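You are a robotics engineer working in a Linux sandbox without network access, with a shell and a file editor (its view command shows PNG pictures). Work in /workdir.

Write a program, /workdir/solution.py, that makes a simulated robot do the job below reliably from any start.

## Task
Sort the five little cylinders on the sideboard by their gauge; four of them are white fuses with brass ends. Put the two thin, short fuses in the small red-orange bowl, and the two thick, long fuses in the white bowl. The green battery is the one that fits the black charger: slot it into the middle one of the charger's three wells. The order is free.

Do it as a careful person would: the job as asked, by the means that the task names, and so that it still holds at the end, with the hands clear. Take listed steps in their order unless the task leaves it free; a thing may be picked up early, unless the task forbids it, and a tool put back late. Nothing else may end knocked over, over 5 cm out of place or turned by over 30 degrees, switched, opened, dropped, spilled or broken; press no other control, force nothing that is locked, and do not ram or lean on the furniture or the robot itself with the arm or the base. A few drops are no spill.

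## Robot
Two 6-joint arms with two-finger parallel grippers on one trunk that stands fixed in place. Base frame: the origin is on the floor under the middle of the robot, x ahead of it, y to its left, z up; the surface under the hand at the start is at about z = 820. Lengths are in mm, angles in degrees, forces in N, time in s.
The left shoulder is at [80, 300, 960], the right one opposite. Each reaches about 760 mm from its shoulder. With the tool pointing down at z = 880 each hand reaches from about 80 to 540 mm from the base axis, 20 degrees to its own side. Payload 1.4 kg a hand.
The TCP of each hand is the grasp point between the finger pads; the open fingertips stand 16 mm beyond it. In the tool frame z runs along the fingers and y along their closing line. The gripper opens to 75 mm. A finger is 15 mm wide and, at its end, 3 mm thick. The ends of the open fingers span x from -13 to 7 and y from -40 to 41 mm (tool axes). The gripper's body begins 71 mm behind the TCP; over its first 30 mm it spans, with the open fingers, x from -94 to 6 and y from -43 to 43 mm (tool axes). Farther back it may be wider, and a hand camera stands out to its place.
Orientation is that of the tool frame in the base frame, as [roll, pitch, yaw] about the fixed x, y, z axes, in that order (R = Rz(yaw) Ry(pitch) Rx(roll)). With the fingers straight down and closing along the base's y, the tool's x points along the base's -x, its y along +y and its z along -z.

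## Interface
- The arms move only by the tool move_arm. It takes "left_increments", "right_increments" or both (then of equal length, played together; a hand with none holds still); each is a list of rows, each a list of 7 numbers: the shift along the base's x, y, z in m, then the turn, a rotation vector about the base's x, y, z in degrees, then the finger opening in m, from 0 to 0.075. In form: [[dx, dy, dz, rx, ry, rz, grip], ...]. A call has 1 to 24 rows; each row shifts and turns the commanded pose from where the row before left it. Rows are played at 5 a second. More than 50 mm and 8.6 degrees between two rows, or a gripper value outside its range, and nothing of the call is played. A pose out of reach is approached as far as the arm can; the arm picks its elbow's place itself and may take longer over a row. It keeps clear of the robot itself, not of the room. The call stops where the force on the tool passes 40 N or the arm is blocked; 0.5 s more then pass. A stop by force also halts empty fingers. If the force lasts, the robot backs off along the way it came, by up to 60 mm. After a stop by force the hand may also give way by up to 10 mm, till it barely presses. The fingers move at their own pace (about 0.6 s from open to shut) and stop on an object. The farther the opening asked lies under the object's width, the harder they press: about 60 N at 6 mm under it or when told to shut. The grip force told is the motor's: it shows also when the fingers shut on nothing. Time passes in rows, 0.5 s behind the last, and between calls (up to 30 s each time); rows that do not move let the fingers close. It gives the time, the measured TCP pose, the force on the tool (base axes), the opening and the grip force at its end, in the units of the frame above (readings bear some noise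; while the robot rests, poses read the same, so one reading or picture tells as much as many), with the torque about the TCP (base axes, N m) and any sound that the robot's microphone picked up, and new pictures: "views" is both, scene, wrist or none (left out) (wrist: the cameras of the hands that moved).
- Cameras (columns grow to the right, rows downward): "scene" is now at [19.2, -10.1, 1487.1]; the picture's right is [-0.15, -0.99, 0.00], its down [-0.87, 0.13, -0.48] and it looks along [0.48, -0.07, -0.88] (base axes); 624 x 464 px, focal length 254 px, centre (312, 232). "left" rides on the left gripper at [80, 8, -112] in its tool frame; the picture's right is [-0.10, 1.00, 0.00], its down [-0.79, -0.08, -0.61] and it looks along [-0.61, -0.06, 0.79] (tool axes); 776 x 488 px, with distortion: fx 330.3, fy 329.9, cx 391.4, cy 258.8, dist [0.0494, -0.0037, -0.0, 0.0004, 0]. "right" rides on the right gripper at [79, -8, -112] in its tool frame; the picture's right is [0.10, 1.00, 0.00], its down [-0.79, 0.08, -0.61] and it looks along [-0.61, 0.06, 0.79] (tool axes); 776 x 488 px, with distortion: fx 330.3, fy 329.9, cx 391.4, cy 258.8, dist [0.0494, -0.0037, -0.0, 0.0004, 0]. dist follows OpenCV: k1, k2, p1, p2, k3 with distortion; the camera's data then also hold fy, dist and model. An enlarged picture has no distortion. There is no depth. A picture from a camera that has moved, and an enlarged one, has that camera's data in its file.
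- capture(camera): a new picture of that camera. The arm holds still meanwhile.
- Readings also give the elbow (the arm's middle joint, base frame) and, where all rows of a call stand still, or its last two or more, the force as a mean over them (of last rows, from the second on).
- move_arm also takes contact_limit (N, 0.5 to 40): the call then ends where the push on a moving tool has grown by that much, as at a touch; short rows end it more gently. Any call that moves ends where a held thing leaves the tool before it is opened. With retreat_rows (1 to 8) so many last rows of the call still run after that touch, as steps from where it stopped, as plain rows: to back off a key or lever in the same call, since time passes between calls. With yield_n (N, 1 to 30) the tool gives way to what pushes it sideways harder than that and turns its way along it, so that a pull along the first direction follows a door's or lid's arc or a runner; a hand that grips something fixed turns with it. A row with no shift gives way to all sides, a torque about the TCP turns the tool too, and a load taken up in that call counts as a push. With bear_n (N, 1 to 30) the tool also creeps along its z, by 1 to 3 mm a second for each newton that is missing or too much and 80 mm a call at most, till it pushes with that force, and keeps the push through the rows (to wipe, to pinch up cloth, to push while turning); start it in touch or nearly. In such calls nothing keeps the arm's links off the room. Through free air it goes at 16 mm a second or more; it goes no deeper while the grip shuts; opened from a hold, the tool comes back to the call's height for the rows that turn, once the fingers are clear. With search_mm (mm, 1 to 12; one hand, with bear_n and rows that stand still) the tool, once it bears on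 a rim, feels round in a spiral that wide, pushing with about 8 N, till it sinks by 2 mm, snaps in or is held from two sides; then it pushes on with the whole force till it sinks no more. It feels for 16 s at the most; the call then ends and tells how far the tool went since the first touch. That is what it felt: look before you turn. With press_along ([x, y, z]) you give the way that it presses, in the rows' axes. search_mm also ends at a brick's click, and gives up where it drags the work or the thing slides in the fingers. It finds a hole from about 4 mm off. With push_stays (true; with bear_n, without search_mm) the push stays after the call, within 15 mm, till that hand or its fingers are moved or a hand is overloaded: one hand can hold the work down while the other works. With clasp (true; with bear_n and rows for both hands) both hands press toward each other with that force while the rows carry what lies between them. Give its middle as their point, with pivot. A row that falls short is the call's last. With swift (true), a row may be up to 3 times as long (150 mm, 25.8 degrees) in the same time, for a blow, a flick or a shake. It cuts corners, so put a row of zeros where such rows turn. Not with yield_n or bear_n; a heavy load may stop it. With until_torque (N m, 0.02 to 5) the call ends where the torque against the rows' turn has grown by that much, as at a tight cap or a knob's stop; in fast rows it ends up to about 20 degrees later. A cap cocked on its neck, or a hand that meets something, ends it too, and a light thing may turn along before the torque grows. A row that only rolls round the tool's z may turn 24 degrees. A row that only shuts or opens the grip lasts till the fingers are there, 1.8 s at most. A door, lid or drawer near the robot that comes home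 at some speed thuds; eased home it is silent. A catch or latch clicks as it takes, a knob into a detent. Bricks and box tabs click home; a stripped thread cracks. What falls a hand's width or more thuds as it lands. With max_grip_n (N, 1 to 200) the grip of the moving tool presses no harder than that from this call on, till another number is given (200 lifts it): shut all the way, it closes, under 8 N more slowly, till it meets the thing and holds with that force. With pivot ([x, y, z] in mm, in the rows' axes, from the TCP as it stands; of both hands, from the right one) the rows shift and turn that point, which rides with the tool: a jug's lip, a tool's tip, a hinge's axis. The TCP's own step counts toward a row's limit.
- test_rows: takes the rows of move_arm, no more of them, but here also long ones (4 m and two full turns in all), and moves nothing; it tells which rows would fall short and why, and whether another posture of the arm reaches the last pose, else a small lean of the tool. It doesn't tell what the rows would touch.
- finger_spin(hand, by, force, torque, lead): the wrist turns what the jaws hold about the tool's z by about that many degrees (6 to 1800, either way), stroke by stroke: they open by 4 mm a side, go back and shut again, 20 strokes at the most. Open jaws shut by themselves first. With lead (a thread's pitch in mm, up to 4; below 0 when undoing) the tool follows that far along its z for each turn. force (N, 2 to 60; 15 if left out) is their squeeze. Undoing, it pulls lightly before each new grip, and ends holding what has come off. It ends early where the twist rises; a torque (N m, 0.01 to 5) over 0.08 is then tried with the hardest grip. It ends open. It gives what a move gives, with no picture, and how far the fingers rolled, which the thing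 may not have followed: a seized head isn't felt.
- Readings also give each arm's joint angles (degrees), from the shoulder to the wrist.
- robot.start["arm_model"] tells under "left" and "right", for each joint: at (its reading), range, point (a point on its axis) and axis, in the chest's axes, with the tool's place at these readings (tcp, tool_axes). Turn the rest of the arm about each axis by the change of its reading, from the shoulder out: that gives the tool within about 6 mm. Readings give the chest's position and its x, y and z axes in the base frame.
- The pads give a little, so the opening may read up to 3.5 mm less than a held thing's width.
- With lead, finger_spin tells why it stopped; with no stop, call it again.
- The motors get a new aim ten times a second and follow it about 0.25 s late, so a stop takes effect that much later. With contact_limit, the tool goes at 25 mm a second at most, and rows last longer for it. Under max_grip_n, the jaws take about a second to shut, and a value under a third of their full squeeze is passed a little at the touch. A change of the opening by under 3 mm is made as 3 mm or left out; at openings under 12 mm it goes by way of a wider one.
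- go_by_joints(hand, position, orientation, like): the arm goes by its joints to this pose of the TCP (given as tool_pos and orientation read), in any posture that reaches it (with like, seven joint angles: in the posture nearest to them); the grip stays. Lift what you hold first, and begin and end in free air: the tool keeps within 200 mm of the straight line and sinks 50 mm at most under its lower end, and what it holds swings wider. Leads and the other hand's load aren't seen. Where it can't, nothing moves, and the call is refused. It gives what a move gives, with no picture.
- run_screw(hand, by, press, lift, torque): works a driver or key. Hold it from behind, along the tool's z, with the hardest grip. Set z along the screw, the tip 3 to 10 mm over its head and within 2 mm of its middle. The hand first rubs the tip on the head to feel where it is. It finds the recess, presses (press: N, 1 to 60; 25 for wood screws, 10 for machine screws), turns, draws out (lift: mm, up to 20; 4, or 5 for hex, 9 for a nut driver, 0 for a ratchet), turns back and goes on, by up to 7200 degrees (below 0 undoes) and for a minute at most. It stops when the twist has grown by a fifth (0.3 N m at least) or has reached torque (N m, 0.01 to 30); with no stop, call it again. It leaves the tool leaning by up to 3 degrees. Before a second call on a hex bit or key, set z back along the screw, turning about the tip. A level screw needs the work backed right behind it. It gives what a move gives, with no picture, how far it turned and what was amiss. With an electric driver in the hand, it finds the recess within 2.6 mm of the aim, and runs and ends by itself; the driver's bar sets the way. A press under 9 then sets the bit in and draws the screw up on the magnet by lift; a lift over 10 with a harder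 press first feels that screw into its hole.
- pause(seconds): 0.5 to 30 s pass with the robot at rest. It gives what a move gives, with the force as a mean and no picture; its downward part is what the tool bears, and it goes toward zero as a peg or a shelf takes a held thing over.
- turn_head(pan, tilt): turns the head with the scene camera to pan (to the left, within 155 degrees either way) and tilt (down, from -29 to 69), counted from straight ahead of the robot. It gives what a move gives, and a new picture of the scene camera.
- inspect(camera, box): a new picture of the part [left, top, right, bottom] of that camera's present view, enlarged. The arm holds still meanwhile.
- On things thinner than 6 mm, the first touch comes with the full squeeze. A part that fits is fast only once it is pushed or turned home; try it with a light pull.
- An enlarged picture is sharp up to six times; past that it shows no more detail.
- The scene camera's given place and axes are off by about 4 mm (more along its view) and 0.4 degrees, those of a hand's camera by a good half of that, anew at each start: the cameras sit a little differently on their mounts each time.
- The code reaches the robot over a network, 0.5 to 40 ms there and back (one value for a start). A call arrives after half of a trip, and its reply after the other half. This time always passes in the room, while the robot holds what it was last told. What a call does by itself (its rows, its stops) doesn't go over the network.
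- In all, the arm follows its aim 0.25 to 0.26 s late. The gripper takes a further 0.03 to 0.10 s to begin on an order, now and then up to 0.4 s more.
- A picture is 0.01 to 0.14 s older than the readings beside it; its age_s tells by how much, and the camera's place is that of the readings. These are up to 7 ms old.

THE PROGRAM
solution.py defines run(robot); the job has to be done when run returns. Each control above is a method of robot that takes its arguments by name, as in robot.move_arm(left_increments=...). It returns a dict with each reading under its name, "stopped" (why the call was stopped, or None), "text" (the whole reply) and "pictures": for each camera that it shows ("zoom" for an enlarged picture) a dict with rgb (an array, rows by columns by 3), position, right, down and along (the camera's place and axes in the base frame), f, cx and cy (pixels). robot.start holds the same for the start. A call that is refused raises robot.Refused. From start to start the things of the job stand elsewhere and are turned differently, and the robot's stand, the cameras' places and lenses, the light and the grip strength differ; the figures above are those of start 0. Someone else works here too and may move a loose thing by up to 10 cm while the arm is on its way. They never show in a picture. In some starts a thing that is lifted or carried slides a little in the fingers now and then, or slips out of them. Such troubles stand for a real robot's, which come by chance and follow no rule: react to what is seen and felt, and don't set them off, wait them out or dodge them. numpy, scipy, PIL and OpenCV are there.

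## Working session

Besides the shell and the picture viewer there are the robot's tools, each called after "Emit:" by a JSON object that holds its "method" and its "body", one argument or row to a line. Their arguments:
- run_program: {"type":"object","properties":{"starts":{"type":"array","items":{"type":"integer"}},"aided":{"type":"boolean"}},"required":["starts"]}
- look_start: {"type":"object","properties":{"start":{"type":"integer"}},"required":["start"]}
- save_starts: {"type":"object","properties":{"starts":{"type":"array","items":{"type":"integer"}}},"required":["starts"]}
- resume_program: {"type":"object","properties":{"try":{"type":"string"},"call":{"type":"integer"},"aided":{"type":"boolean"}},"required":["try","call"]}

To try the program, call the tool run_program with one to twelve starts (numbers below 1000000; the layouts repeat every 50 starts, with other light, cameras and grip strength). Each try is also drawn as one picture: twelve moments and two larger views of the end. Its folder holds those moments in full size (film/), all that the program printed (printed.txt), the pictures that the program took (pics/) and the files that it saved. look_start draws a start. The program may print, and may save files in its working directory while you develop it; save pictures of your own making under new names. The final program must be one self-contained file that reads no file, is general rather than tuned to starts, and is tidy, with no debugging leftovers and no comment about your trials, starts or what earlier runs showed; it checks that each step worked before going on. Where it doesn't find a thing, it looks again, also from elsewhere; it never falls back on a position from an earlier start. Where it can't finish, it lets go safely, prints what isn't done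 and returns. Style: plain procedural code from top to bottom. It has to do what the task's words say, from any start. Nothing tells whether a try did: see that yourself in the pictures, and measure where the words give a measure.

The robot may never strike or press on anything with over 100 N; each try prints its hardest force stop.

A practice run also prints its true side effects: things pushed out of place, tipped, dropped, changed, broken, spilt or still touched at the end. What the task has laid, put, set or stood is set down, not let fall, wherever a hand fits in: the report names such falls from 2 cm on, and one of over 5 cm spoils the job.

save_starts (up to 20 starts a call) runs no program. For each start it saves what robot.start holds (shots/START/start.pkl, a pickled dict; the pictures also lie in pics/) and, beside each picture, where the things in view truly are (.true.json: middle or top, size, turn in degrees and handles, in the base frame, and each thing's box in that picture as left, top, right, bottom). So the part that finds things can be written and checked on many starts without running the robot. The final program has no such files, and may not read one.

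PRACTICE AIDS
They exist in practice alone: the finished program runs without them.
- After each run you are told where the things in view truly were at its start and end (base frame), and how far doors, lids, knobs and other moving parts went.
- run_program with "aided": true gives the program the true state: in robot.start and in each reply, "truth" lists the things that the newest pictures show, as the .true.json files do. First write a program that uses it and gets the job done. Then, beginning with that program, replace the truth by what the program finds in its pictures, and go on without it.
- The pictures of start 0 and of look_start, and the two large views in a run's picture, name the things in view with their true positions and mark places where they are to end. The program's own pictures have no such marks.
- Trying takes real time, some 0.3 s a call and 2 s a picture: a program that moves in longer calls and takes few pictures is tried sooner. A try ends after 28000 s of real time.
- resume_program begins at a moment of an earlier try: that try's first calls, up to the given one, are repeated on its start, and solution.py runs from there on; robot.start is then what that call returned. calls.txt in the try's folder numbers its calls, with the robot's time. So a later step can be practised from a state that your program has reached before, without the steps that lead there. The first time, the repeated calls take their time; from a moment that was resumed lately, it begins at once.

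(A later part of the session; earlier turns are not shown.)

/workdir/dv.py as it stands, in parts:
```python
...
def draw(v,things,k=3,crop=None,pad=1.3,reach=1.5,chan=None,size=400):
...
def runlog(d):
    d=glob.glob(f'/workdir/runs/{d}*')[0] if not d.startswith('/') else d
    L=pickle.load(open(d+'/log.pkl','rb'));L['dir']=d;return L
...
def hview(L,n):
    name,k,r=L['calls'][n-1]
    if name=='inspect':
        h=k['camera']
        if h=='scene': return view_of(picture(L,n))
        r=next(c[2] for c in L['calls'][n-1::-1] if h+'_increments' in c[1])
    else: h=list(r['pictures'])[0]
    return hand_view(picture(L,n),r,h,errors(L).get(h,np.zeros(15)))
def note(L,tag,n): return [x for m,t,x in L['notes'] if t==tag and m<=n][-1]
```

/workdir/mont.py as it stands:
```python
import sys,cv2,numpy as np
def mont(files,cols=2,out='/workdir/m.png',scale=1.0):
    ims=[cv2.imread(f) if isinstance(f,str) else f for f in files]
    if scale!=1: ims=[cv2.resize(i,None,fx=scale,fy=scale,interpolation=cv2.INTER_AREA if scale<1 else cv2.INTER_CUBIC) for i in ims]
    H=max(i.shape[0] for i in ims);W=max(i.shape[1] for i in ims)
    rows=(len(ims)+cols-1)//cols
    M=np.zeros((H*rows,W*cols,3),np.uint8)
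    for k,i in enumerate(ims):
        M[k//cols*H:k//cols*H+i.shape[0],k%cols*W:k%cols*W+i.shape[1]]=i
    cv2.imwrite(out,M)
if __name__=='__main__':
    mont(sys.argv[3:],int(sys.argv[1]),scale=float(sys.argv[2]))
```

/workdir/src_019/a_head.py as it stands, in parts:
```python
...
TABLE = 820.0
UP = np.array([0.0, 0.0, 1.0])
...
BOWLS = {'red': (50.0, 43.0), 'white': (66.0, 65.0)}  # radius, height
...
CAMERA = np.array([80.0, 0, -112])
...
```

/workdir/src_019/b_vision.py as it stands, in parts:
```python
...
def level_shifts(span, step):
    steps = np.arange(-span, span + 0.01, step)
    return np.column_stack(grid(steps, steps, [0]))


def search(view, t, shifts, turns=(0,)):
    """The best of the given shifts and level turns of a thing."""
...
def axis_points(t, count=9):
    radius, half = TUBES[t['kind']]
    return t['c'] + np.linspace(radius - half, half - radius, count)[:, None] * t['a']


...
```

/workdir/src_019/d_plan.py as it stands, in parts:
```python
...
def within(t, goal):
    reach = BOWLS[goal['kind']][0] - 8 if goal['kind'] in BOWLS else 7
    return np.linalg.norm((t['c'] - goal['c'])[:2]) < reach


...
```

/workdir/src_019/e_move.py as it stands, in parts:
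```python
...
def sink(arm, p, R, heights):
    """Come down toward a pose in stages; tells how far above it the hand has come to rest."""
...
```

```bash
cd /workdir && cat src/f_job.py
```

```text
# ---------------------------------------------------------------- the job

def viewpoint(arm, point, p, R):
    """A place above the things, at or behind p, from where the hand's camera has the point well in view."""
    p = aloft(arm, p, R)
    while (point - p) @ R[:, 0] > 80 - 0.22 * ((point - p) @ R[:, 2] + 112):
        back = p - 10 * unit(R[:, 2] * [1, 1, 0])
        if slack(arm, back, R) < 3 or np.linalg.norm(back - point) > 230:
            break
        p = back
    return p


def pick(arm, plan, things):
    """Take a cylinder, aiming by two views of the hand's camera."""
    t, p, R = plan['thing'], plan['p'], plan['R']
    name = NAMES[t['kind']]
    arm['opening'] = plan['opening']
    travel(arm, viewpoint(arm, t['c'], p, R), R)
    for close in (False, True):
        view = look(arm)
        seen = find_standing(view, t, 20, things) if standing(t) else find_again(view, t, 8 if close else 20)
        if close and not standing(t):  # the view tells little along its line of sight
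            sight, shift = unit(seen['c'] - view['p']), seen['c'] - t['c']
            seen['c'] = t['c'] + (shift - sight * (shift @ sight)) * [1, 1, 0]
        turn = about(2, 0.0 if standing(t) else bearing(seen['a']) - bearing(t['a']))
        p, R, t = seen['c'] + turn @ (p - t['c']), turn @ R, seen
        if not close:
            travel(arm, aloft(arm, p, R), R)
            if all(sink(arm, p, R, [38]) > 55 for _ in range(2)):
                raise Trouble(f'something is in the way above the {name}')
    centre_over(arm, p, R, 1.5)
    sink(arm, p, R, [22])
    centre_over(arm, p, R, 1.5)
    feel = 0.0 if standing(t) else 3.5  # beside a lying cylinder the fingertips go on until they meet the table
    if touch_down(arm, p - feel * UP, R, 0.8) > 6.5 + feel:
        raise Trouble(f'the fingers do not get down to the {name}')
    set_jaws(arm, 0)
    place, axes = arm['origin'] = pose_of(arm)
    arm['held'] = gripped(t, place if standing(t) else np.r_[place[:2], p[2] - 1], axes)
    check_hold(arm)
    width = width_of(arm)
    if width > 2 * TUBES[t['kind']][0] + 2:
        arm['held'] = None
        set_jaws(arm, plan['opening'])
        raise Trouble(f'what the fingers meet is too wide for the {name}')
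    rise(arm)
    if width_of(arm) < width - 0.5:
        raise Trouble(f'the {name} is slipping toward the fingertips')


def let_go(arm):
    held, arm['held'] = arm['held'], None
    set_jaws(arm, max(release_opening(held), width_of(arm) + 9))
    rise(arm)


def set_down(arm, p, R, leeway):
    """Lower what is held to its place and let go, provided it got that low."""
    travel(arm, aloft(arm, p, R), R)
    centre_over(arm, p, R, 2.5)
    sink(arm, p, R, [30])
    if touch_down(arm, p, R, 1.5) > leeway:
        raise Trouble(f"the {NAMES[arm['held']['kind']]} meets something on its way down")
    let_go(arm)


def hover_over_goal(arm, things):
    """Carry what is held above its goal, following the goal if that has been moved; gives the view and the map."""
    for _ in range(4):
        goal = first(things, GOAL[arm['held']['kind']])
        put = put_in_goal(arm, arm['held'], things)
        if put is None:
            raise Trouble(f"the {NAMES[goal['kind']]} is out of reach")
        travel(arm, aloft(arm, put['p'], put['R']), put['R'])
        view = look(arm)
        hide(view, surface_points(find_in_hand(arm, view)))
        if goal['kind'] not in BOWLS:
            return view, things
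        try:
            seen = find_again(view, goal, 20)
        except Trouble:
            view = look_down(arm, goal['c'])
            hide(view, surface_points(in_base(arm['held'], *pose_of(arm))))
            seen = find_again(view, goal, 120)
        shift = seen['c'] - goal['c']
        things = [dict(t, c=t['c'] + shift) if t is goal or t['kind'] in TUBES and within(t, goal) else t
                  for t in things]
        if np.linalg.norm(shift) < 20:
            return view, things
    raise Trouble(f"the {NAMES[goal['kind']]} is not seen in a steady place")


def bring_to_bowl(arm, things):
    """Lay the held fuse into its bowl; gives the bowl and, measured from it, what should now lie there."""
    view, things = hover_over_goal(arm, things)
    bowl = first(things, GOAL[arm['held']['kind']])
    inside = max([t for t in things if t['kind'] in TUBES and within(t, bowl)], tubes_in(view, bowl), key=len)
    put = put_in_goal(arm, arm['held'], [bowl] + inside + [t for t in things if not within(t, bowl)])
    if put is None:
        raise Trouble(f"there is no room in the {NAMES[bowl['kind']]}")
    set_down(arm, put['p'], put['R'], 15)
    return bowl, [dict(t, c=t['c'] - bowl['c']) for t in inside + [put['thing']] if GOAL[t['kind']] == bowl['kind']]


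def bring_to_table(arm, spot, yaw, things):
    put = put_on_table(arm, arm['held'], spot, yaw, things)
    if put:
        travel(arm, aloft(arm, put['p'], put['R']), put['R'])
        find_in_hand(arm, look(arm))
        put = put_on_table(arm, arm['held'], spot, yaw, things)
    if put is None:
        raise Trouble('the free place on the table is out of reach')
    set_down(arm, put['p'], put['R'], 8)


def sight_battery(arm, helper, charger, held, span):
    """Measure the battery against the wells from both hands; gives where it seems to sit in the tool's axes."""
    p, R = pose_of(arm)
    battery = in_base(held, p, R)
    views = []
    for one in (arm, helper):
        view = look_closely(one, look(one), charger['c'] + 18 * UP, 62)
        unmasked = view['whole'] if one is arm else view['clear'].copy()
        hide(view, surface_points(battery))
        start = np.r_[charger['c'] - search(view, charger, level_shifts(18, 1.5))['c'], 0, 0, 0]
        view, _ = aim_finely(view, [charger], charger['c'], np.repeat([4.0, 0.5], 3), (4, 2, 1), start)
        if likeness(view, charger)[0] < (0.2 if one is arm else 0.6):
            raise Trouble('the charger is not where it was')
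        views.append(dict(view, clear=unmasked))
    shifts = np.column_stack(grid(*(np.arange(-reach, reach + 0.1, 1.5) for reach in (span, span, span / 2))))
    battery['c'] += shifts[np.argmax(np.prod([likeness(view, battery, shifts) for view in views], 0))]
    battery = refine(views, battery, (4, 4, 4, 2, 6, 2), (3, 2, 1, 0.7), R)
    if min(likeness(view, battery)[0] for view in views) < 0.3:
        raise Trouble('the battery is not seen over the well')
    return in_tool(battery, p, R)


def over_well(held, charger, closing):
    """The pose that holds the battery upright with its foot in the middle well's mouth."""
    return tool_poses(held['c'], held['a'], charger['c'] + 25 * UP, UP, closing)


def feed_in(arm, p, R, depth):
    """Feed the battery from the pose p down into the well, keeping it centred; tells how deep it got."""
    for _ in range(30):
        offset = pose_of(arm)[0] - p
        if offset[2] < 1 - depth or pressing(arm):
            break
        astray = np.hypot(*offset[:2]) > 1.0 and -1 < offset[2] < 4
        step = 0.0 if astray else 3.0 if offset[2] > -4 else 7.0
        if not step_to(arm, p + max(offset[2] - step, -depth) * UP, R, contact_limit=TOUCH):
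            break
    return p[2] - pose_of(arm)[0][2]


def bring_to_charger(arm, helper, things):
    _, things = hover_over_goal(arm, things)
    charger = first(things, 'charger')
    R = pose_of(arm)[1]
    closing = unit(R[:, 1] * [1, 1, 0])
    outward = bearing(R[:, 2]) - 60 * SIDE[arm['hand']]
    R = tool_frame(outward, 28.0)
    helper['opening'] = 75.0
    travel(helper, lifted(helper, charger['c'] - 170 * heading(outward), R, 125), R)
    held = arm['held']
    for _ in range(3):
        for height, span in ((24, 15), (11, 6)):
            p, R = over_well(held, charger, closing)
            sink(arm, p, R, [height + 10, height])
            centre_over(arm, p, R, 1.0)
            held = sight_battery(arm, helper, charger, held, span)
        put = put_in_goal(arm, dict(arm['held'], a=held['a']), things)
        if put is None:
            raise Trouble('the battery has slid too far in the fingers')
        p, R = over_well(held, charger, closing)
        centre_over(arm, p, R, 0.7)
        if feed_in(arm, p, R, charger['c'][2] + 25 - put['thing']['c'][2]) > 11:
            let_go(arm)
            return
        rise(arm)
        find_in_hand(arm, look(arm))
    raise Trouble('the battery does not go into the well')


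def choose(arms, loose, things, views):
    """The handiest next step: straight to the goal, by way of a free spot, or so with twisted jaws."""
    def cost(plan):
        return plan['cost'] - 4 * (plan['thing']['kind'] == 'battery')

    loose = [t for t in loose if first(things, GOAL[t['kind']]) and not t.get('unclear')]
    plans = [plan for plan in (direct_plan(arms, t, things) for t in loose) if plan]
    for twists, fair in (((0,), 9), ((-45, -30, -15, 15, 30, 45), 25)):
        if min(map(cost, plans), default=np.inf) > fair:
            relays = (relay_plan(arms, t, things, free_spots(views, things, t), twists) for t in loose)
            plans += [plan for plan in relays if plan]
    return min(plans, key=cost, default=None)


def nearest(arms, point):
    """The arm for looking at a point, with the other one out of its way."""
    near, far = sorted(arms, key=lambda arm: np.linalg.norm(point - shoulder(arm['hand'])))
    park(far)
    return near


def carry_out(arms, plan, things, contents):
    arm, helper = sorted(arms, key=lambda arm: arm['hand'] != plan['hand'])
    t = plan['thing']
    park(helper)
    pick(arm, plan, things)
    for kind in BOWLS:
        bowl = first(things, kind)
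        if bowl:
            contents[kind] = [u for u in contents[kind] if not overlap(dict(u, c=u['c'] + bowl['c']), t)]
    things = [u for u in things if u is not t]
    if plan['relay']:
        bring_to_table(arm, *plan['relay'], things)
    elif t['kind'] == 'battery':
        bring_to_charger(arm, helper, things)
    else:
        bowl, laid = bring_to_bowl(arm, things)
        contents[bowl['kind']] = laid
        seen = [u for u in look_into(nearest(arms, bowl['c']), bowl) if u['kind'] == t['kind']]
        if not 0 < len(seen) < len(laid):  # else one fuse hides the other
            contents[bowl['kind']] = seen


def with_contents(things, contents):
    return things + [dict(t, c=t['c'] + bowl['c']) for bowl in things if bowl['kind'] in BOWLS
                     for t in contents[bowl['kind']]]


def at_goal(t, things):
    goal = first(things, GOAL[t['kind']])
    return goal is not None and within(t, goal) and (t['kind'] != 'battery' or t.get('in_well', False))


def left_to_do(things):
    """The cylinders that are not at their goals, and the kinds that are not seen to be all at theirs."""
    tubes = [t for t in things if t['kind'] in TUBES]
    loose = [t for t in tubes if not at_goal(t, things)]
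    done = [t['kind'] for t in tubes if at_goal(t, things)]
    return loose, [kind for kind in WANTED if done.count(kind) < WANTED[kind] or first(loose, kind)]


def stuck(things):
    """Whether work is left while no cylinder is known together with its goal."""
    loose, short = left_to_do(things)
    return bool(short) and not any(first(things, GOAL[t['kind']]) for t in loose)


def take_stock(robot, head, arms, contents):
    """Map the table; for what is missing look more widely, then into the bowls, then from the hands."""
    things, views = survey(robot, head, False)
    if not all(first(things, goal) for goal in GOAL.values()) or stuck(with_contents(things, contents)):
        things, views = survey(robot, head, True)
    for arm in arms:
        if not arm['calibrated']:
            calibrate(arm, things)
            park(arm)
    for bowl in things:
        if bowl['kind'] in BOWLS and stuck(with_contents(things, contents)):
            contents[bowl['kind']] = look_into(nearest(arms, bowl['c']), bowl)
    for y, x in zip(*grid((300, 100, -100, -300), (470, 640))):
        if stuck(with_contents(things, contents)):
            point = np.array([x, y, TABLE])
            view = look_down(nearest(arms, point), point)
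            found = outside_bowls(view, find_all(view), things)
            things = merge(things + [dict(t, score=t['score'] - 1) for t in found])
    things = with_contents(things, contents)
    battery = first(things, 'battery')
    mishandled = any(plan['thing']['kind'] == 'battery' for arm in arms for plan in arm['failed'])
    if battery and not battery.get('in_well') and (mishandled or not standing(battery)):
        battery.update(examine(nearest(arms, battery['c']), battery))
    return things, views


def clear_away(arms):
    """Put back whatever is still held and take both hands off the table."""
    for arm in sorted(arms, key=lambda arm: arm['held'] is not None):
        if arm['held']:
            set_down(arm, *arm['origin'], np.inf)
        park(arm)


def run(robot):
    arms = [{'robot': robot, 'hand': hand, 'reply': robot.start, 'command': reading(robot.start, hand)[:2],
             'error': np.zeros(15), 'calibrated': False, 'opening': 75.0, 'held': None, 'failed': []} for hand in SIDE]
    head = view_of(robot.turn_head(pan=0, tilt=52)['pictures']['scene'])
    contents = {kind: [] for kind in BOWLS}
    short, setbacks, idle = list(WANTED), 0, 0
    for _ in range(30):
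        plan = None
        try:
            clear_away(arms)
            things, views = take_stock(robot, head, arms, contents)
            loose, short = left_to_do(things)
            if not short or setbacks >= 12:
                break
            plan = choose(arms, loose, things, views)
            idle = 0 if plan else idle + 1
            if idle == 2:
                break
            if plan:
                carry_out(arms, plan, things, contents)
        except (Trouble, ValueError, robot.Refused) as trouble:
            print(f'Setback: {trouble}.')
            setbacks += 1
            for arm in arms:
                if plan and plan['hand'] == arm['hand']:
                    arm['failed'].append(plan)
    for _ in range(3):
        try:
            clear_away(arms)
            break
        except (Trouble, robot.Refused) as trouble:
            print(f'The hands are not clear yet: {trouble}.')
    for kind, task in TASKS.items():
        print(f"{'Not done' if kind in short else 'Done'}: {task}.")
```

```bash
cd /workdir && cat > z1.py <<'E'
from dv import *
L=runlog('021_start44')
t=[u for u in note(L,'survey',132)[0] if u['kind']=='thick'][0]
ims=[]
for n in (135,138,179):
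    v=hview(L,n)
    g=search(v,t,level_shifts(20,2.5),range(-12,13,4))
    print(n,g['c'],g['score'])
    ims+= [draw(v,[g],crop=t,pad=2.2,reach=0),draw(v,[g],crop=t,pad=2.2,reach=0,chan='brass'),draw(v,[g],crop=t,pad=2.2,reach=0,chan='light')]
mont(ims,3)
E
python3 z1.py
```

```text
135 [608.5  58.4 830.2] 0.5011025463513944
138 [611.   58.4 830.2] 0.11402961135323249
179 [603.5  55.9 830.2] 0.10656130643068676
```

View /workdir/m.png

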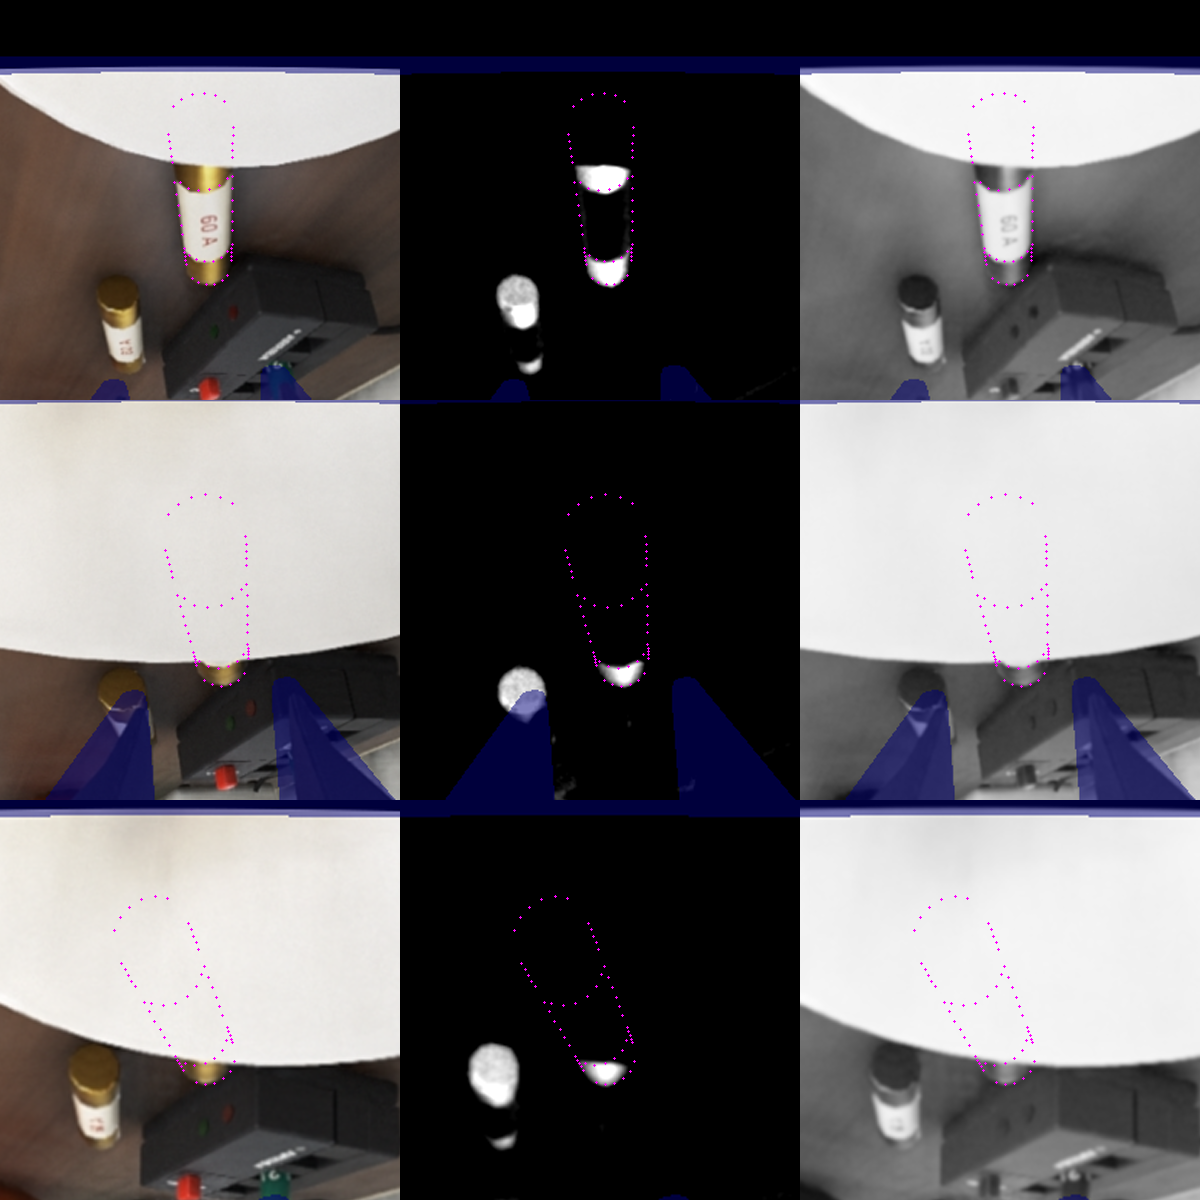

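```bash
cd /workdir && cat src/d_plan.py
```

```text
# ---------------------------------------------------------------- planning

def box_distance(excess):
    return np.linalg.norm(np.maximum(excess, 0), axis=-1) + np.minimum(excess.max(-1), 0)


def distance(P, t):
    """How far the points P are from a thing, below zero within it."""
    d = P - t['c']
    if t['kind'] in TUBES:
        radius, half = TUBES[t['kind']]
        along = d @ t['a']
        across = np.linalg.norm(d - along[..., None] * t['a'], axis=-1)
        return box_distance(np.stack([across - radius, np.abs(along) - half], -1)) + t.get('gives_way', 0)
    if t['kind'] in BOWLS:
        radius, height = BOWLS[t['kind']]
        r, z = np.hypot(d[..., 0], d[..., 1]), d[..., 2]
        inside = np.array([[0, 4], [0.45 * radius, 4], [KNEE[0] * radius - 2.5, KNEE[1] * height + 1.5],
                           [radius - 3, height]])
        hollow = np.min([(z - z0) * dr - (r - r0) * dz
                         for (r0, z0), (dr, dz) in zip(inside, unit(np.diff(inside, axis=0)))], 0)
        over = np.hypot(z - height, np.maximum(np.abs(r - radius + 1.5) - 1.5, 0))
        return np.where(z > height, over, np.maximum(hollow, r - radius))
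    d = d @ charger_axes(t)
    body, switch = (box_distance(np.maximum(low - d, d - high)) for low, high in (CHARGER_BOX, SWITCH_BOX))
    return np.minimum(body, switch - 3)


def gripper_points(opening):
    corners = np.vstack([FINGER, FINGER[:1]])
    profile = np.vstack([np.linspace(a, b, int(np.linalg.norm(b - a) / 7) + 1, endpoint=False)
                         for a, b in zip(corners, corners[1:])])
    bracket = np.vstack([np.linspace([8, y, -90], [76, y, -120], 8) for y in (-20, 0, 20)])
    boxes = [np.column_stack(grid(*np.linspace(low, high, n).T)) for (low, high), n in ((PALM, 3), (CAMERA_BOX, 2))]
    return np.vstack([finger_points(opening, -1, profile), finger_points(opening, 1, profile), bracket] + boxes)


def surface_points(t):
    radius, half = TUBES[t['kind']]
    across = unit(np.cross(t['a'], np.eye(3)[np.argmin(np.abs(t['a']))]))
    ring = spin(np.outer(np.arange(0, 360, 36), t['a'])) @ across * radius
    return (t['c'] + np.linspace(-half, half, 9)[:, None, None] * t['a'] + ring).reshape(-1, 3)


def clearance(P, things, limit=25.0):
    """For each cloud of points, its distance from the things."""
    least = np.full(P.shape[:-2], limit)
    for t in things if P.size else ():
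        if distance(P.reshape(-1, 3)[::7], t).min() < limit + 40:
            least = np.minimum(least, distance(P, t).min(-1))
    return least


def gripper_clearance(p, R, opening, things):
    """For many poses, the room between the gripper and the things; the fingertips may touch the table."""
    points = gripper_points(opening)
    P = p[:, None] + points @ R.transpose(0, 2, 1)
    room = clearance(P, things)
    room = np.minimum(room, P[:, points[:, 2] < -25, 2].min(1) - TABLE - 3)
    return np.where(P[..., 2].min(1) < TABLE + 0.5, -1, room)


def joints_for(arm, p, R):
    """What the joints have to read for a true pose."""
    return inverse(arm['hand'], p - arm['error'][6:9], R) - arm['error'][:6]


def slack(arm, p, R):
    """How many degrees the joints have to spare in a true pose, below zero out of reach."""
    q = joints_for(arm, p, R)
    spare = np.minimum(q - JOINT_LOW, JOINT_HIGH - q)
    elbow = q[..., 2] + min(arm['error'][2], 0) - JOINT_LOW[2]
    return np.minimum(spare.min(-1), 0.4 * elbow)


def tool_poses(held_c, held_a, c, a, closing):
    """The tool poses that put a cylinder, given in the tool's axes, at c along a, with the jaws along closing."""
    def axes(x, y):
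        x, y = np.broadcast_arrays(x, y)
        z = unit(np.cross(x, y))
        return np.stack([x, np.cross(z, x), z], -1)

    R = axes(a, closing) @ np.swapaxes(axes(held_a, np.eye(3)[1]), -1, -2)
    return c - (R @ held_c[..., None])[..., 0], R


def level_closing(a, lean):
    """The jaws' line for a lying cylinder whose direction a is the tool's x, leaning about it."""
    lean = np.radians(lean)[..., None]
    return np.cross(a, UP) * np.cos(lean) + UP * np.sin(lean)


def in_tool(t, p, R):
    return dict(t, c=(t['c'] - p) @ R, a=t['a'] @ R)


def in_base(t, p, R):
    return dict(t, c=p + R @ t['c'], a=R @ t['a'])


def standing(t):
    return abs(t['a'][2]) > 0.7


def ranked(arm, p, R, opening, things, cost, least_room):
    """The poses that the arm reaches with room to spare, the best first: (index, cost)."""
    spare = slack(arm, p, R)
    index = np.flatnonzero(spare > 3)
    room = gripper_clearance(p[index], R[index], opening, things)
    cost = cost[index] + 0.12 * np.maximum(9 - room, 0) ** 2 + 0.1 * np.maximum(10 - spare[index], 0) ** 2
    return [(index[i], cost[i]) for i in np.argsort(cost) if room[i] > least_room]


def upright_grips(arm, t):
    """Poses that take the standing battery by its upper end: places, axes, costs, pitches."""
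    tilt, swing = grid(range(25, 61, 5), range(-60, 61, 15))
    R = tool_frame(bearing(t['c'] - shoulder(arm['hand'])) + swing, tilt)
    return t['c'] + 16 * UP - R @ [0, 0, 4], R, 0.03 * np.abs(swing), tilt


def lying_grips(t, opening, twist):
    """Poses that take a lying cylinder, with the jaws twisted about the vertical: places, axes, costs, pitches."""
    radius = TUBES[t['kind']][0]
    flip, pitch, lean, offset = grid((-1, 1), range(-30, 56, 5), range(-20, 21, 5), (-16, -8, 0, 8, 16))
    a = flip[:, None] * (about(2, twist) @ t['a'])
    p, R = tool_poses(np.array([0.5, 0, 8.5]), about(1, pitch)[..., 0], t['c'] + np.outer(offset * flip, t['a']),
                      a, level_closing(a, lean))
    tips = np.vstack([finger_points(opening, side, FINGER[1:3]) for side in (-1, 1)])
    raised = np.cross(R[..., 1], a)
    tip_height = p[:, 2] + (tips @ R[:, 2].T).min(0)
    p = p + raised * ((t['c'][2] - radius + 1 - tip_height) / raised[:, 2])[:, None]
    grip = -np.einsum('nij,kj,ni->nk', R, tips, raised).min(1) - np.sum((p - t['c']) * raised, 1)
    cost = (0.04 * np.abs(pitch - 10) + 0.08 * np.abs(lean) + 0.15 * np.abs(offset) + 0.2 * abs(twist)
            + 50 * np.maximum(0.78 - grip / radius, 0) ** 2)
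    by_plus_end = (t['kind'] == 'battery') & (twist == 0) & (pitch == -30) & (flip == -1) & (offset == -16)
    keep = (grip > 2) & ((np.abs(offset) < 1.2 * radius) | by_plus_end)
    return p[keep], R[keep], cost[keep], (pitch - 100 * by_plus_end)[keep]


def grasps(arm, t, things, twists=(0,)):
    """The ways in which an arm can take a cylinder, the best for each pitch, the best first."""
    found = []
    for twist in twists:
        obstacles = [u for u in things if u is not t] + [dict(t, gives_way=3)] * (twist != 0)
        for gap, price in ((17, 0.6), (11, 0), (6, 2), (3.5, 6)):
            opening = 2 * (TUBES[t['kind']][0] + gap) + 0.6 * abs(twist)
            p, R, cost, pitch = upright_grips(arm, t) if standing(t) else lying_grips(t, opening, twist)
            stretched = np.clip((45 - joints_for(arm, p, R)[:, 2]) / 15, 0, 1)  # such an arm moves in jerks
            cost = cost + price + 0.4 * stretched * (17 - gap)
            for plan in arm['failed']:
                if overlap(plan['thing'], t):
                    cost = cost + 3 + 8 * (np.linalg.norm(spin_of(R @ plan['R'].T), axis=1) < 12)
            for i, total in ranked(arm, p, R, opening, obstacles, cost, 1.5):
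                found.append({'hand': arm['hand'], 'thing': t, 'p': p[i], 'R': R[i], 'opening': opening,
                              'cost': total, 'pitch': pitch[i]})
    best = {}
    for grasp in sorted(found, key=lambda g: g['cost']):
        best.setdefault(grasp['pitch'], grasp)
    return [dict(grasp, held=gripped(t, grasp['p'], grasp['R'])) for grasp in best.values()]


def gripped(t, p, R):
    """A cylinder in the tool's axes, once the jaws have centred it."""
    held = in_tool(t, p, R)
    way = 1 if t['kind'] == 'battery' else np.sign(held['a'][0])
    return thing(t['kind'], held['c'] * [1, 0, 1], way * held['a'] * [1, 0, 1])


def release_opening(held):
    return 2 * TUBES[held['kind']][0] + 8


def best_put(arm, held, c, a, closing, things, cost, least_room=1.5):
    p, R = tool_poses(held['c'], held['a'], c, a, closing)
    for i, total in ranked(arm, p, R, release_opening(held), things, cost, least_room):
        return {'p': p[i], 'R': R[i], 'cost': total, 'thing': in_base(held, p[i], R[i])}
    return None


def put_in_bowl(arm, held, bowl, things):
    """The pose that holds a fuse lowest in a bowl, beside what lies there; the fingers may brush that aside."""
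    radius = TUBES[held['kind']][0]
    outward = bearing(bowl['c'] - shoulder(arm['hand']))
    inside = [t for t in things if t['kind'] in TUBES and within(t, bowl)]
    turns = list(range(-105, 106, 15)) + [(bearing(t['a']) - outward + 90) % 180 - 90 for t in inside]
    turn, aside = grid(turns, np.arange(-6, 6.1) * 0.45 * radius if inside else np.array([-1, 0, 1]) * radius)
    a = -heading(outward + turn)
    c = bowl['c'] + np.cross(UP, a) * aside[:, None] + (radius + 4) * UP
    body = surface_points(thing(held['kind'], np.zeros(3), [1, 0, 0])) @ about(2, bearing(a)).transpose(0, 2, 1)
    for _ in range(12):
        c[:, 2] += np.maximum(1 - clearance(c[:, None] + body, [bowl] + inside), 0)
    i, lean, extra = grid(range(len(c)), range(-30, 31, 10), (0, 4, 9))
    i = i.astype(int)
    cost = 0.4 * (c[i, 2] + extra - c[:, 2].min()) + 0.02 * np.abs(turn[i]) + 0.04 * np.abs(lean)
    keep = cost < 10
    i = i[keep]
    things = [dict(t, gives_way=9) if within(t, bowl) else t for t in things]
    return best_put(arm, held, c[i] + extra[keep, None] * UP, a[i], level_closing(a[i], lean[keep]), things, cost[keep])


def put_in_well(arm, held, charger, things):
    """The pose that holds the battery deep in the middle well."""
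    swing, short = grid(range(-40, 41, 5), (1, 3, 5, 7, 9))
    azimuth = bearing(charger['c'] - shoulder(arm['hand'])) + swing
    c = charger['c'] + (25 - WELL_DEPTH + short)[:, None] * UP
    p, R = tool_poses(held['c'], held['a'], c, UP, heading(azimuth + 90))
    spare_above = slack(arm, p + (WELL_DEPTH + 8 - short)[:, None] * UP, R)
    cost = 0.04 * np.abs(swing) + 1.2 * short + 0.06 * np.maximum(10 - spare_above, 0) ** 2
    keep = spare_above > 2
    return best_put(arm, held, c[keep], UP, heading(azimuth[keep] + 90), things, cost[keep])


def put_in_goal(arm, held, things):
    goal = first(things, GOAL[held['kind']])
    if goal is None:
        return None
    if held['kind'] != 'battery':
        return put_in_bowl(arm, held, goal, things)
    return put_in_well(arm, held, goal, things) if holds_upright(held) else None


def holds_upright(held):
    """Whether the battery is held so that the hand can stand it on its minus end."""
    return held['kind'] == 'battery' and held['a'][0] < -0.3 and held['a'][2] < -0.35 and held['c'] @ held['a'] < -8


def put_on_table(arm, held, spot, yaw, things):
    """The pose that sets a cylinder down on the table: standing if it is held so, else lying along yaw."""
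    if holds_upright(held):
        swing, = grid(range(-45, 46, 15))
        closing = heading(bearing(spot - shoulder(arm['hand'])) + swing + 90)
        return best_put(arm, held, spot + 26 * UP, UP, closing, things, 0.03 * np.abs(swing), 4)
    flip, lean, extra = grid((-1, 1), range(-15, 16, 5), (1, 3))
    a = flip[:, None] * heading(yaw)
    c = spot + (TUBES[held['kind']][0] + extra)[:, None] * UP
    closing = level_closing(a * np.sign(held['a'][0]), lean)
    return best_put(arm, held, c, a, closing, things, 0.08 * np.abs(lean) + 0.3 * extra, 4)


def first(things, kind):
    return next((t for t in things if t['kind'] == kind), None)


def within(t, goal):
    reach = BOWLS[goal['kind']][0] - 8 if goal['kind'] in BOWLS else 7
    return np.linalg.norm((t['c'] - goal['c'])[:2]) < reach


def direct_plan(arms, t, things):
    """The best grasp by which one arm takes a cylinder to its goal."""
    best = None
    goal = first(things, GOAL[t['kind']])
    others = [u for u in things if u is not t]
    for arm in arms:
        if np.linalg.norm((goal['c'] - shoulder(arm['hand']))[:2]) > 730:
            continue
        for grasp in grasps(arm, t, things):
            if best and grasp['cost'] + best['put_cost'] * 0.5 > best['cost']:
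                break
            put = put_in_goal(arm, grasp['held'], others)
            if put and (best is None or grasp['cost'] + put['cost'] < best['cost']):
                best = dict(grasp, cost=grasp['cost'] + put['cost'], put_cost=put['cost'], relay=None)
    return best


def relay_plan(arms, t, things, spots, twists):
    """The best grasp by which a cylinder gets to a free spot from where it can be taken to its goal."""
    others = [u for u in things if u is not t]
    goal = first(things, GOAL[t['kind']])
    offers = sorted((g for arm in arms for g in grasps(arm, t, things, twists)), key=lambda g: g['cost'])[:6]
    nearer = min(arms, key=lambda arm: np.linalg.norm(goal['c'] - shoulder(arm['hand'])))
    plans = []
    for spot in spots[:4]:
        outward = bearing(spot - shoulder(nearer['hand']))
        for turn in (0,) if standing(t) else (90, 60, -60) if t['kind'] == 'battery' else (0, 30, -30, 60, -60, 90):
            options = []
            for grasp in offers:
                arm = next(arm for arm in arms if arm['hand'] == grasp['hand'])
                put = put_on_table(arm, grasp['held'], spot, outward + turn, others)
                if put:
                    options.append((grasp['cost'] + put['cost'], grasp, put['thing']))
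            if options:
                cost, grasp, laid = min(options, key=lambda option: option[0])
                onward = direct_plan(arms, laid, others + [laid])
                if onward:
                    plans.append(dict(grasp, cost=cost + onward['cost'] + 4, relay=(spot, outward + turn)))
        if plans:
            break
    return min(plans, key=lambda plan: plan['cost'], default=None)
```

```bash
cd /workdir && cat src/a_head.py | head -75; cat lay.py; cat q.py
```

```text
"""Sort four fuses into two bowls and stand a battery in the middle well of a charger.

The head camera maps the sideboard. Each arm learns from its hand camera how its true pose
differs from its readings. Then one cylinder after the other is moved, with a fresh map before
each step. Lengths are in mm, angles in degrees.

A thing is a dict with its kind, its place c and its direction a:
  thin, thick, battery   c is the middle, a the axis (of the battery: toward its plus end)
  red, white (bowls)     c is the middle of the foot
  charger                c is the mouth of the middle well, a points from its front to its back
"""
import cv2
import numpy as np
from scipy.ndimage import gaussian_filter1d, map_coordinates
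from scipy.optimize import least_squares, minimize
from scipy.spatial.transform import Rotation

TABLE = 820.0
UP = np.array([0.0, 0.0, 1.0])
TUBES = {'thin': (7.0, 25.0), 'thick': (10.25, 38.0), 'battery': (7.0, 25.0)}  # radius, half length
CAPS = {'thin': 11.5, 'thick': 17.5}
SLEEVE = 22.0  # half the length of the battery's green stretch
BOWLS = {'red': (50.0, 43.0), 'white': (66.0, 65.0)}  # radius, height
KNEE = (0.81, 0.32)  # where a bowl's dish meets its wall, as parts of radius and height
GOAL = {'thin': 'red', 'thick': 'white', 'battery': 'charger'}
NAMES = {'thin': 'thin fuse', 'thick': 'thick fuse', 'battery': 'battery',
         'red': 'red bowl', 'white': 'white bowl', 'charger': 'charger'}
WANTED = {'thin': 2, 'thick': 2, 'battery': 1}
TASKS = {'thin': 'both thin fuses in the red bowl', 'thick': 'both thick fuses in the white bowl',
         'battery': "the battery in the charger's middle well"}
CHARGER_TOP = TABLE + 36
CHARGER_BOX = np.array([[-50.0, -55, -36], [30, 55, 0]])  # from the middle well's mouth
SWITCH_BOX = np.array([[-42.0, -26, 2], [-34, -14, 12]])
WELL_HALF, WELL_PITCH, WELL_DEPTH = 9.0, 30.0, 24.0

SIDE = {'left': -1, 'right': 1}
DOWN = np.diag([-1.0, 1.0, -1.0])
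UPPER_ARM, FOREARM, FOREARM_OFFSET, WRIST = 264.0, 245.0, 60.0, 74.0
TOOL = np.array([44.07, 0.0, 166.25])
JOINT_LOW = np.array([-140.0, -34, 20, -86, 8, -116])
JOINT_HIGH = np.array([140.0, 110, 140, 86, 172, 116])
# An arm's errors: six joint offsets, the shift of its base, the shift and turn of its camera.
ERROR_SPREAD = np.array([2.5] * 6 + [9.0] * 3 + [1.3] * 3 + [0.2] * 3)
# A finger's side view in the tool's x and z.
FINGER = np.array([[7.0, -71], [7, 16], [1, 16], [-13, 0], [-50, -38], [-94, -62], [-94, -71]])
PALM = np.array([[-94.0, -43, -101], [6, 43, -71]])
CAMERA = np.array([80.0, 0, -112])
CAMERA_BOX = np.array([[76.0, -21, -138], [102, 21, -112]])
CARRY_HEIGHT = TABLE + 85
TOUCH = 20.0  # N; the joints' friction alone can read as less than this
LEASH = 18.0  # how far the command may lead the soft arm


# ---------------------------------------------------------------- geometry

def unit(v):
    v = np.asarray(v, float)
    return v / np.maximum(np.linalg.norm(v, axis=-1, keepdims=True), 1e-9)


def spin(vector):
    """The rotation matrices of rotation vectors."""
    return Rotation.from_rotvec(np.array(vector, float), degrees=True).as_matrix()


def spin_of(R):
    return Rotation.from_matrix(R).as_rotvec(degrees=True)


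def about(axis, angle):
    """The rotations about the base axis 0, 1 or 2."""
    return spin(np.multiply.outer(angle, np.eye(3)[axis]))


def heading(angle):
from dv import *
def from_truth(T):
    out=[]
    for t in T:
        n=t['name'];c=np.array(t.get('centre',t.get('top')),float)
        if 'fuse' in n:
            k='thin' if '30' in n else 'thick';c[2]=820+TUBES[k][0];out.append(thing(k,c,heading(t['yaw']+90.)))
        elif n=='rechargeable battery': out.append(thing('battery',c))
        elif 'bowl' in n: c[2]=820;out.append(thing('red' if 'salsa' in n else 'white',c))
        elif 'well' in n: c[2]=856;out.append(thing('charger',c,[1,0,0]))
    return out
def layout(s):
    T={}
    for c in ['scene','left','right']:
        for t in json.load(open(f'shots/{s}/pics/000_{c}.true.json'))['things']: T[(t['name'],tuple(t.get('centre',t.get('top'))))]=t
    return from_truth(T.values())
if __name__=='__main__':
  arms=[{'hand':h,'error':np.zeros(15),'failed':[]} for h in SIDE]
  for s in range(int(sys.argv[1]),int(sys.argv[2])):
    M=layout(s);t0=time.time()
    if not first(M,'red'): M.append(thing('red',[500,-330,820]))
    if not first(M,'white'): M.append(thing('white',[480,300,820]))
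    W=first(M,'charger')['c'];line=[]
    for t in M:
        if t['kind'] in TUBES:
            p=direct_plan(arms,t,M)
            if p is None or p['cost']>12:
                X,Y=grid(np.arange(W[0]-195,W[0]-80,20),range(-100,101,20));S=np.c_[X,Y,0*X+820]
                room=np.min([distance(S+[0,0,10],u) for u in M if u is not t],0)
                S=S[np.argsort(-np.minimum(room,70)+0.2*np.linalg.norm(S-[430,0,820],axis=1))]
                p2=relay_plan(arms,t,M,S,(0,)) or relay_plan(arms,t,M,S,(-45,-30,-15,15,30,45))
                if p is None or (p2 and p2['cost']<p['cost']): p=p2
            line.append(f"{t['kind'][:4]}:"+(f"NONE{t['c'][:2]}{bearing(t['a']):.0f}" if p is None else f"{p['hand'][0]}{'R' if p['relay'] else ''}{p['pitch']:.0f}/{p['cost']:.0f}"))
    print(s,W[:2],' '.join(line),'%.1fs'%(time.time()-t0),flush=True)
from dv import *
for d,h,ns in (('018_start51','left',range(245,251)),('018_start51','left',range(185,193))):
    L=runlog(d)
    for n in ns:
        name,k,r=L['calls'][n-1]
        inc=k.get(h+'_increments',[])
        print(n,'t',r['t'],len(inc),1000*np.array(inc)[:,:3].sum(0) if inc else '',r[h+'_tool_pos'],r[h+'_orientation'],r[h+'_force'],r[h+'_gripper_width'],r[h+'_finger_force'],r['stopped'])
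    print()
print(L['calls'][248][2]['text'][:200], [l for l in L['calls'][248][2]['text'].split('\n') if 'sound' in l or 'mic' in l])
```

```bash
cd /workdir && python3 - <<'E'
p='src/d_plan.py'
s=open(p).read()
s=s.replace('''def grasps(arm, t, things, twists=(0,)):''','''def behind_bowls(t, eyes, things):
    """For many places of a camera, how much of a cylinder the bowls hide from it."""
    P = axis_points(t)
    sight = eyes[:, None] - P
    hidden = np.zeros(sight.shape[:2], bool)
    for bowl in things:
        if bowl['kind'] in BOWLS and not within(t, bowl):
            radius, height = BOWLS[bowl['kind']]
            crossing = P + sight * (TABLE + height - P[:, 2:]) / np.maximum(sight[..., 2:], 1)
            hidden |= np.linalg.norm((crossing - bowl['c'])[..., :2], axis=-1) < radius + 3
    return hidden.mean(1)


def grasps(arm, t, things, twists=(0,)):''')
s=s.replace('''            cost = cost + price + 0.4 * stretched * (17 - gap)
''','''            unseen = behind_bowls(t, p + LAST_LOOK * UP + R @ CAMERA, things)
            cost = cost + price + 0.4 * stretched * (17 - gap) + 40 * unseen
''')
open(p,'w').write(s)
p='src/a_head.py'
s=open(p).read()
s=s.replace('''CARRY_HEIGHT = TABLE + 85
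''','''CARRY_HEIGHT = TABLE + 85
LAST_LOOK = 38.0  # how high above its grasp a hand looks at a cylinder for the last time
''')
open(p,'w').write(s)
p='src/f_job.py'
s=open(p).read()
s=s.replace("if all(sink(arm, p, R, [38]) > 55 for _ in range(2)):","if all(sink(arm, p, R, [LAST_LOOK]) > LAST_LOOK + 17 for _ in range(2)):")
open(p,'w').write(s)
E
cat > z2.py <<'E'
from dv import *
import dv
new=behind_bowls
for d in sorted(glob.glob('runs/0[12][0-9]_start*')):
    if not os.path.exists(d+'/log.pkl') or int(d[5:8])<15: continue
    L=runlog('/workdir/'+d)
    out=open(d+'/out.txt').read().split('\n')
    for n,tag,x in L['notes']:
        if tag=='choose' and x[0]:
            pl=x[0]
            things=note(L,'survey',n)[0]
            u=new(pl['thing'],(pl['p']+38*UP+pl['R']@CAMERA)[None],things)[0]
            if u>0: print(d,n,pl['thing']['kind'],'unseen %.2f'%u,'cost %.1f'%pl['cost'],[l[:70] for l in out if 'TROUBLE' in l and n<int(l.split()[0])<n+14])
E
python3 z2.py; python3 - <<'E'
from dv import *
L=runlog('021_start44');print({t for n,t,x in L['notes']})
E
```

```text
{'inhand', 'arm', 'again', 'tubes_in', 'battery', 'survey'}
```

```bash
cd /workdir && cat devtail.py | cut -c1-200; cat > z2.py <<'E'
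from dv import *
# views from which a lying cylinder was found again: hidden share against score
rows=[]
for d in sorted(glob.glob('runs/0[12][0-9]_start*')):
    if not os.path.exists(d+'/log.pkl') or int(d[5:8])<15: continue
    L=runlog('/workdir/'+d)
    for l in open(d+'/out.txt'):
        if 'TROUBLE' in l: print(d,l.strip()[:100])
E
python3 z2.py
```

```text
# ==== development wrapper ====
import pickle as _pickle, traceback as _tb, time as _time
cv2.setNumThreads(1)
_run=run;_L={'calls':[],'notes':[],'out':None}
def _f(x,d=0):
    if isinstance(x,np.ndarray): return '['+' '.join('%.1f'%v if abs(v)>1 or x.size>3 else '%.2f'%v for v in x.ravel())+']' if x.size<=15 and x.shape!=(3,3) else '~'
    if isinstance(x,(float,np.floating)): return '%.2f'%x
    if isinstance(x,dict):
        if 'kind' in x: return '<%s %s %s %s>'%(x['kind'],_f(x['c']),_f(x['a']),'%.2f'%x['score'] if 'score' in x else '')
        if 'error' in x: return x['hand']
        if 'rgb' in x: return 'view'
        return '{'+' '.join('%s=%s'%(k,_f(v)) for k,v in x.items() if k not in ('R',))+'}'
    if isinstance(x,(list,tuple)): return '('+' '.join(_f(v) for v in x)+')'
    return str(x)
def _say(*a):
    print('%3d'%len(_L['calls']),*[_f(x) for x in a],file=_L['out'],flush=True)
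def _wrap(name,before=None,after=None):
    fn=globals().get(name)
    if fn is None: return
    def w(*a,**k):
        if before: _say('>'+name,*before(*a,**k))
        try: r=fn(*a,**k)
        except Trouble as e:
            if not hasattr(e,'said'): e.said=1;_say('!! TROUBLE in',name,str(e))
            raise
        if after:
            x=after(r,*a,**k)
            if len(x): _say(' '+name,*x)
        return r
    globals()[name]=w
def _err(arm,p,R):
    P,Q=pose_of(arm);return P-p,spin_of(Q@R.T)
def _lead(arm): return 'lead',arm['command'][0]-reading(arm['reply'],arm['hand'])[0],'F',np.array(arm['reply'][arm['hand']+'_force'])
def _keep(tag,*x): _L['notes'].append((len(_L['calls']),tag,x))
def _lite(v): return {k:(None if k in('rgb',) else {} if k=='tints' else cv2.imencode('.png',x)[1] if k in ('clear','whole') else x) for k,x in v.items()}
def _arm(a): return {k:v for k,v in a.items() if k not in('robot','reply')}
_wrap('survey',None,lambda r,*a,**k:(_keep('survey',r[0]),r[0])[1:])
_wrap('calibrate',None,lambda r,arm,*a:(_keep('arm',_arm(arm)),arm['hand'],arm['error'])[1:])
_wrap('examine',None,lambda r,*a:(r,))
_wrap('choose',None,lambda r,*a:(r,))
_wrap('pick',None,lambda r,arm,*a:(arm['held'],width_of(arm)))
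_wrap('fit_error',None,lambda r,h,e,s:(np.array(r[1]),) if len(s)>=6 else ())
_wrap('find_again',None,lambda r,v,t,*a,**k:(_keep('again',t,r,v['p'],v['R']),r,'d',r['c']-t['c'])[1:])
_wrap('find_standing',None,lambda r,v,t,*a,**k:(_keep('again',t,r,v['p'],v['R']),r,'d',r['c']-t['c'])[1:])
_wrap('find_in_hand',lambda arm,*a:(arm['held'],),lambda r,arm,*a:(_keep('inhand',r),arm['held'])[1:])
_wrap('tubes_in',None,lambda r,v,b:(_keep('tubes_in',b,r),[dict(t,c=t['c']-b['c']) for t in r])[1:])
_wrap('sink',None,lambda r,arm,p,R,h,*a,**k:(h,*_err(arm,p,R),*_lead(arm)))
_wrap('feed_in',None,lambda r,arm,p,R,d:(d,r,*_err(arm,p,R),*_lead(arm)))
_wrap('centre_over',None,lambda r,arm,p,R,*a:_err(arm,p,R))
_wrap('set_down',lambda arm,p,R,*a:(in_base(arm['held'],p,R),R[:,2]))
_wrap('sight_battery',None,lambda r,arm,h,ch,*a,**k:(lambda b:(_keep('battery',b,ch),b,'foot',b['c']-25*b['a']-ch['c'],r,arm['held'])[1:])(in_base(r,*pose_of(arm))))
for _n in ('bring_to_bowl','bring_to_table','bring_to_charger','hover_over_goal','look_into','travel','play','look'): _wrap(_n)
class _Spy:
    def __init__(s,robot): s.r=robot;s.start=robot.start;s.Refused=robot.Refused
    def __getattr__(s,name):
        def call(**k):
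            r=getattr(s.r,name)(**k)
            e={kk:v for kk,v in r.items() if kk!='pictures'}
            e['pictures']={c:{kk:v for kk,v in p.items() if kk!='rgb'} for c,p in r.get('pictures',{}).items()}
            _L['calls'].append((name,k,e))
            if r.get('stopped') or 'out of reach' in r.get('text',''):
                _say('  STOP',r.get('stopped'),[l[:200] for l in r['text'].split('\n') if 'out of reach' in l])
            snd=[l for l in r.get('text','').split('\n') if 'sound' in l or 'heard' in l]
            if snd: _say('  SOUND',snd)
            return r
        return call
def run(robot):
    _L['out']=open('out.txt','w');_L['calls'].clear();_L['notes'].clear();t0=_time.process_time()
    try: (globals().get('experiment') or _run)(_Spy(robot))
    except Exception: _say(_tb.format_exc());print('CRASH',_tb.format_exc()[-600:])
    _say('cpu',_time.process_time()-t0)
    _pickle.dump({'calls':_L['calls'],'notes':_L['notes']},open('log.pkl','wb'))
runs/015_start22 103 !! TROUBLE in find_again the thick fuse is not where it was
runs/015_start23 205 !! TROUBLE in play the thick fuse is not in the fingers
runs/015_start28 188 !! TROUBLE in find_again the thin fuse is not where it was
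runs/016_start51 189 !! TROUBLE in play the thick fuse is not in the fingers
runs/016_start53 74 !! TROUBLE in bring_to_charger the battery has slid too far in the fingers
runs/016_start59 199 !! TROUBLE in pick the thick fuse is slipping toward the fingertips
runs/016_start65 135 !! TROUBLE in find_again the thin fuse is not where it was
runs/016_start66 136 !! TROUBLE in find_again the thin fuse is not where it was
runs/016_start73 168 !! TROUBLE in find_again the thin fuse is not where it was
runs/018_start23 129 !! TROUBLE in find_again the thin fuse is not where it was
runs/018_start51 249 !! TROUBLE in play the thick fuse is not in the fingers
runs/018_start59 205 !! TROUBLE in find_again the white bowl is not where it was
runs/021_start44 138 !! TROUBLE in find_again the thick fuse is not where it was
runs/021_start44 179 !! TROUBLE in find_again the thick fuse is not where it was
runs/021_start44 190 !! TROUBLE in find_again the thick fuse is not where it was
runs/021_start49 186 !! TROUBLE in pick the thick fuse is slipping toward the fingertips
```

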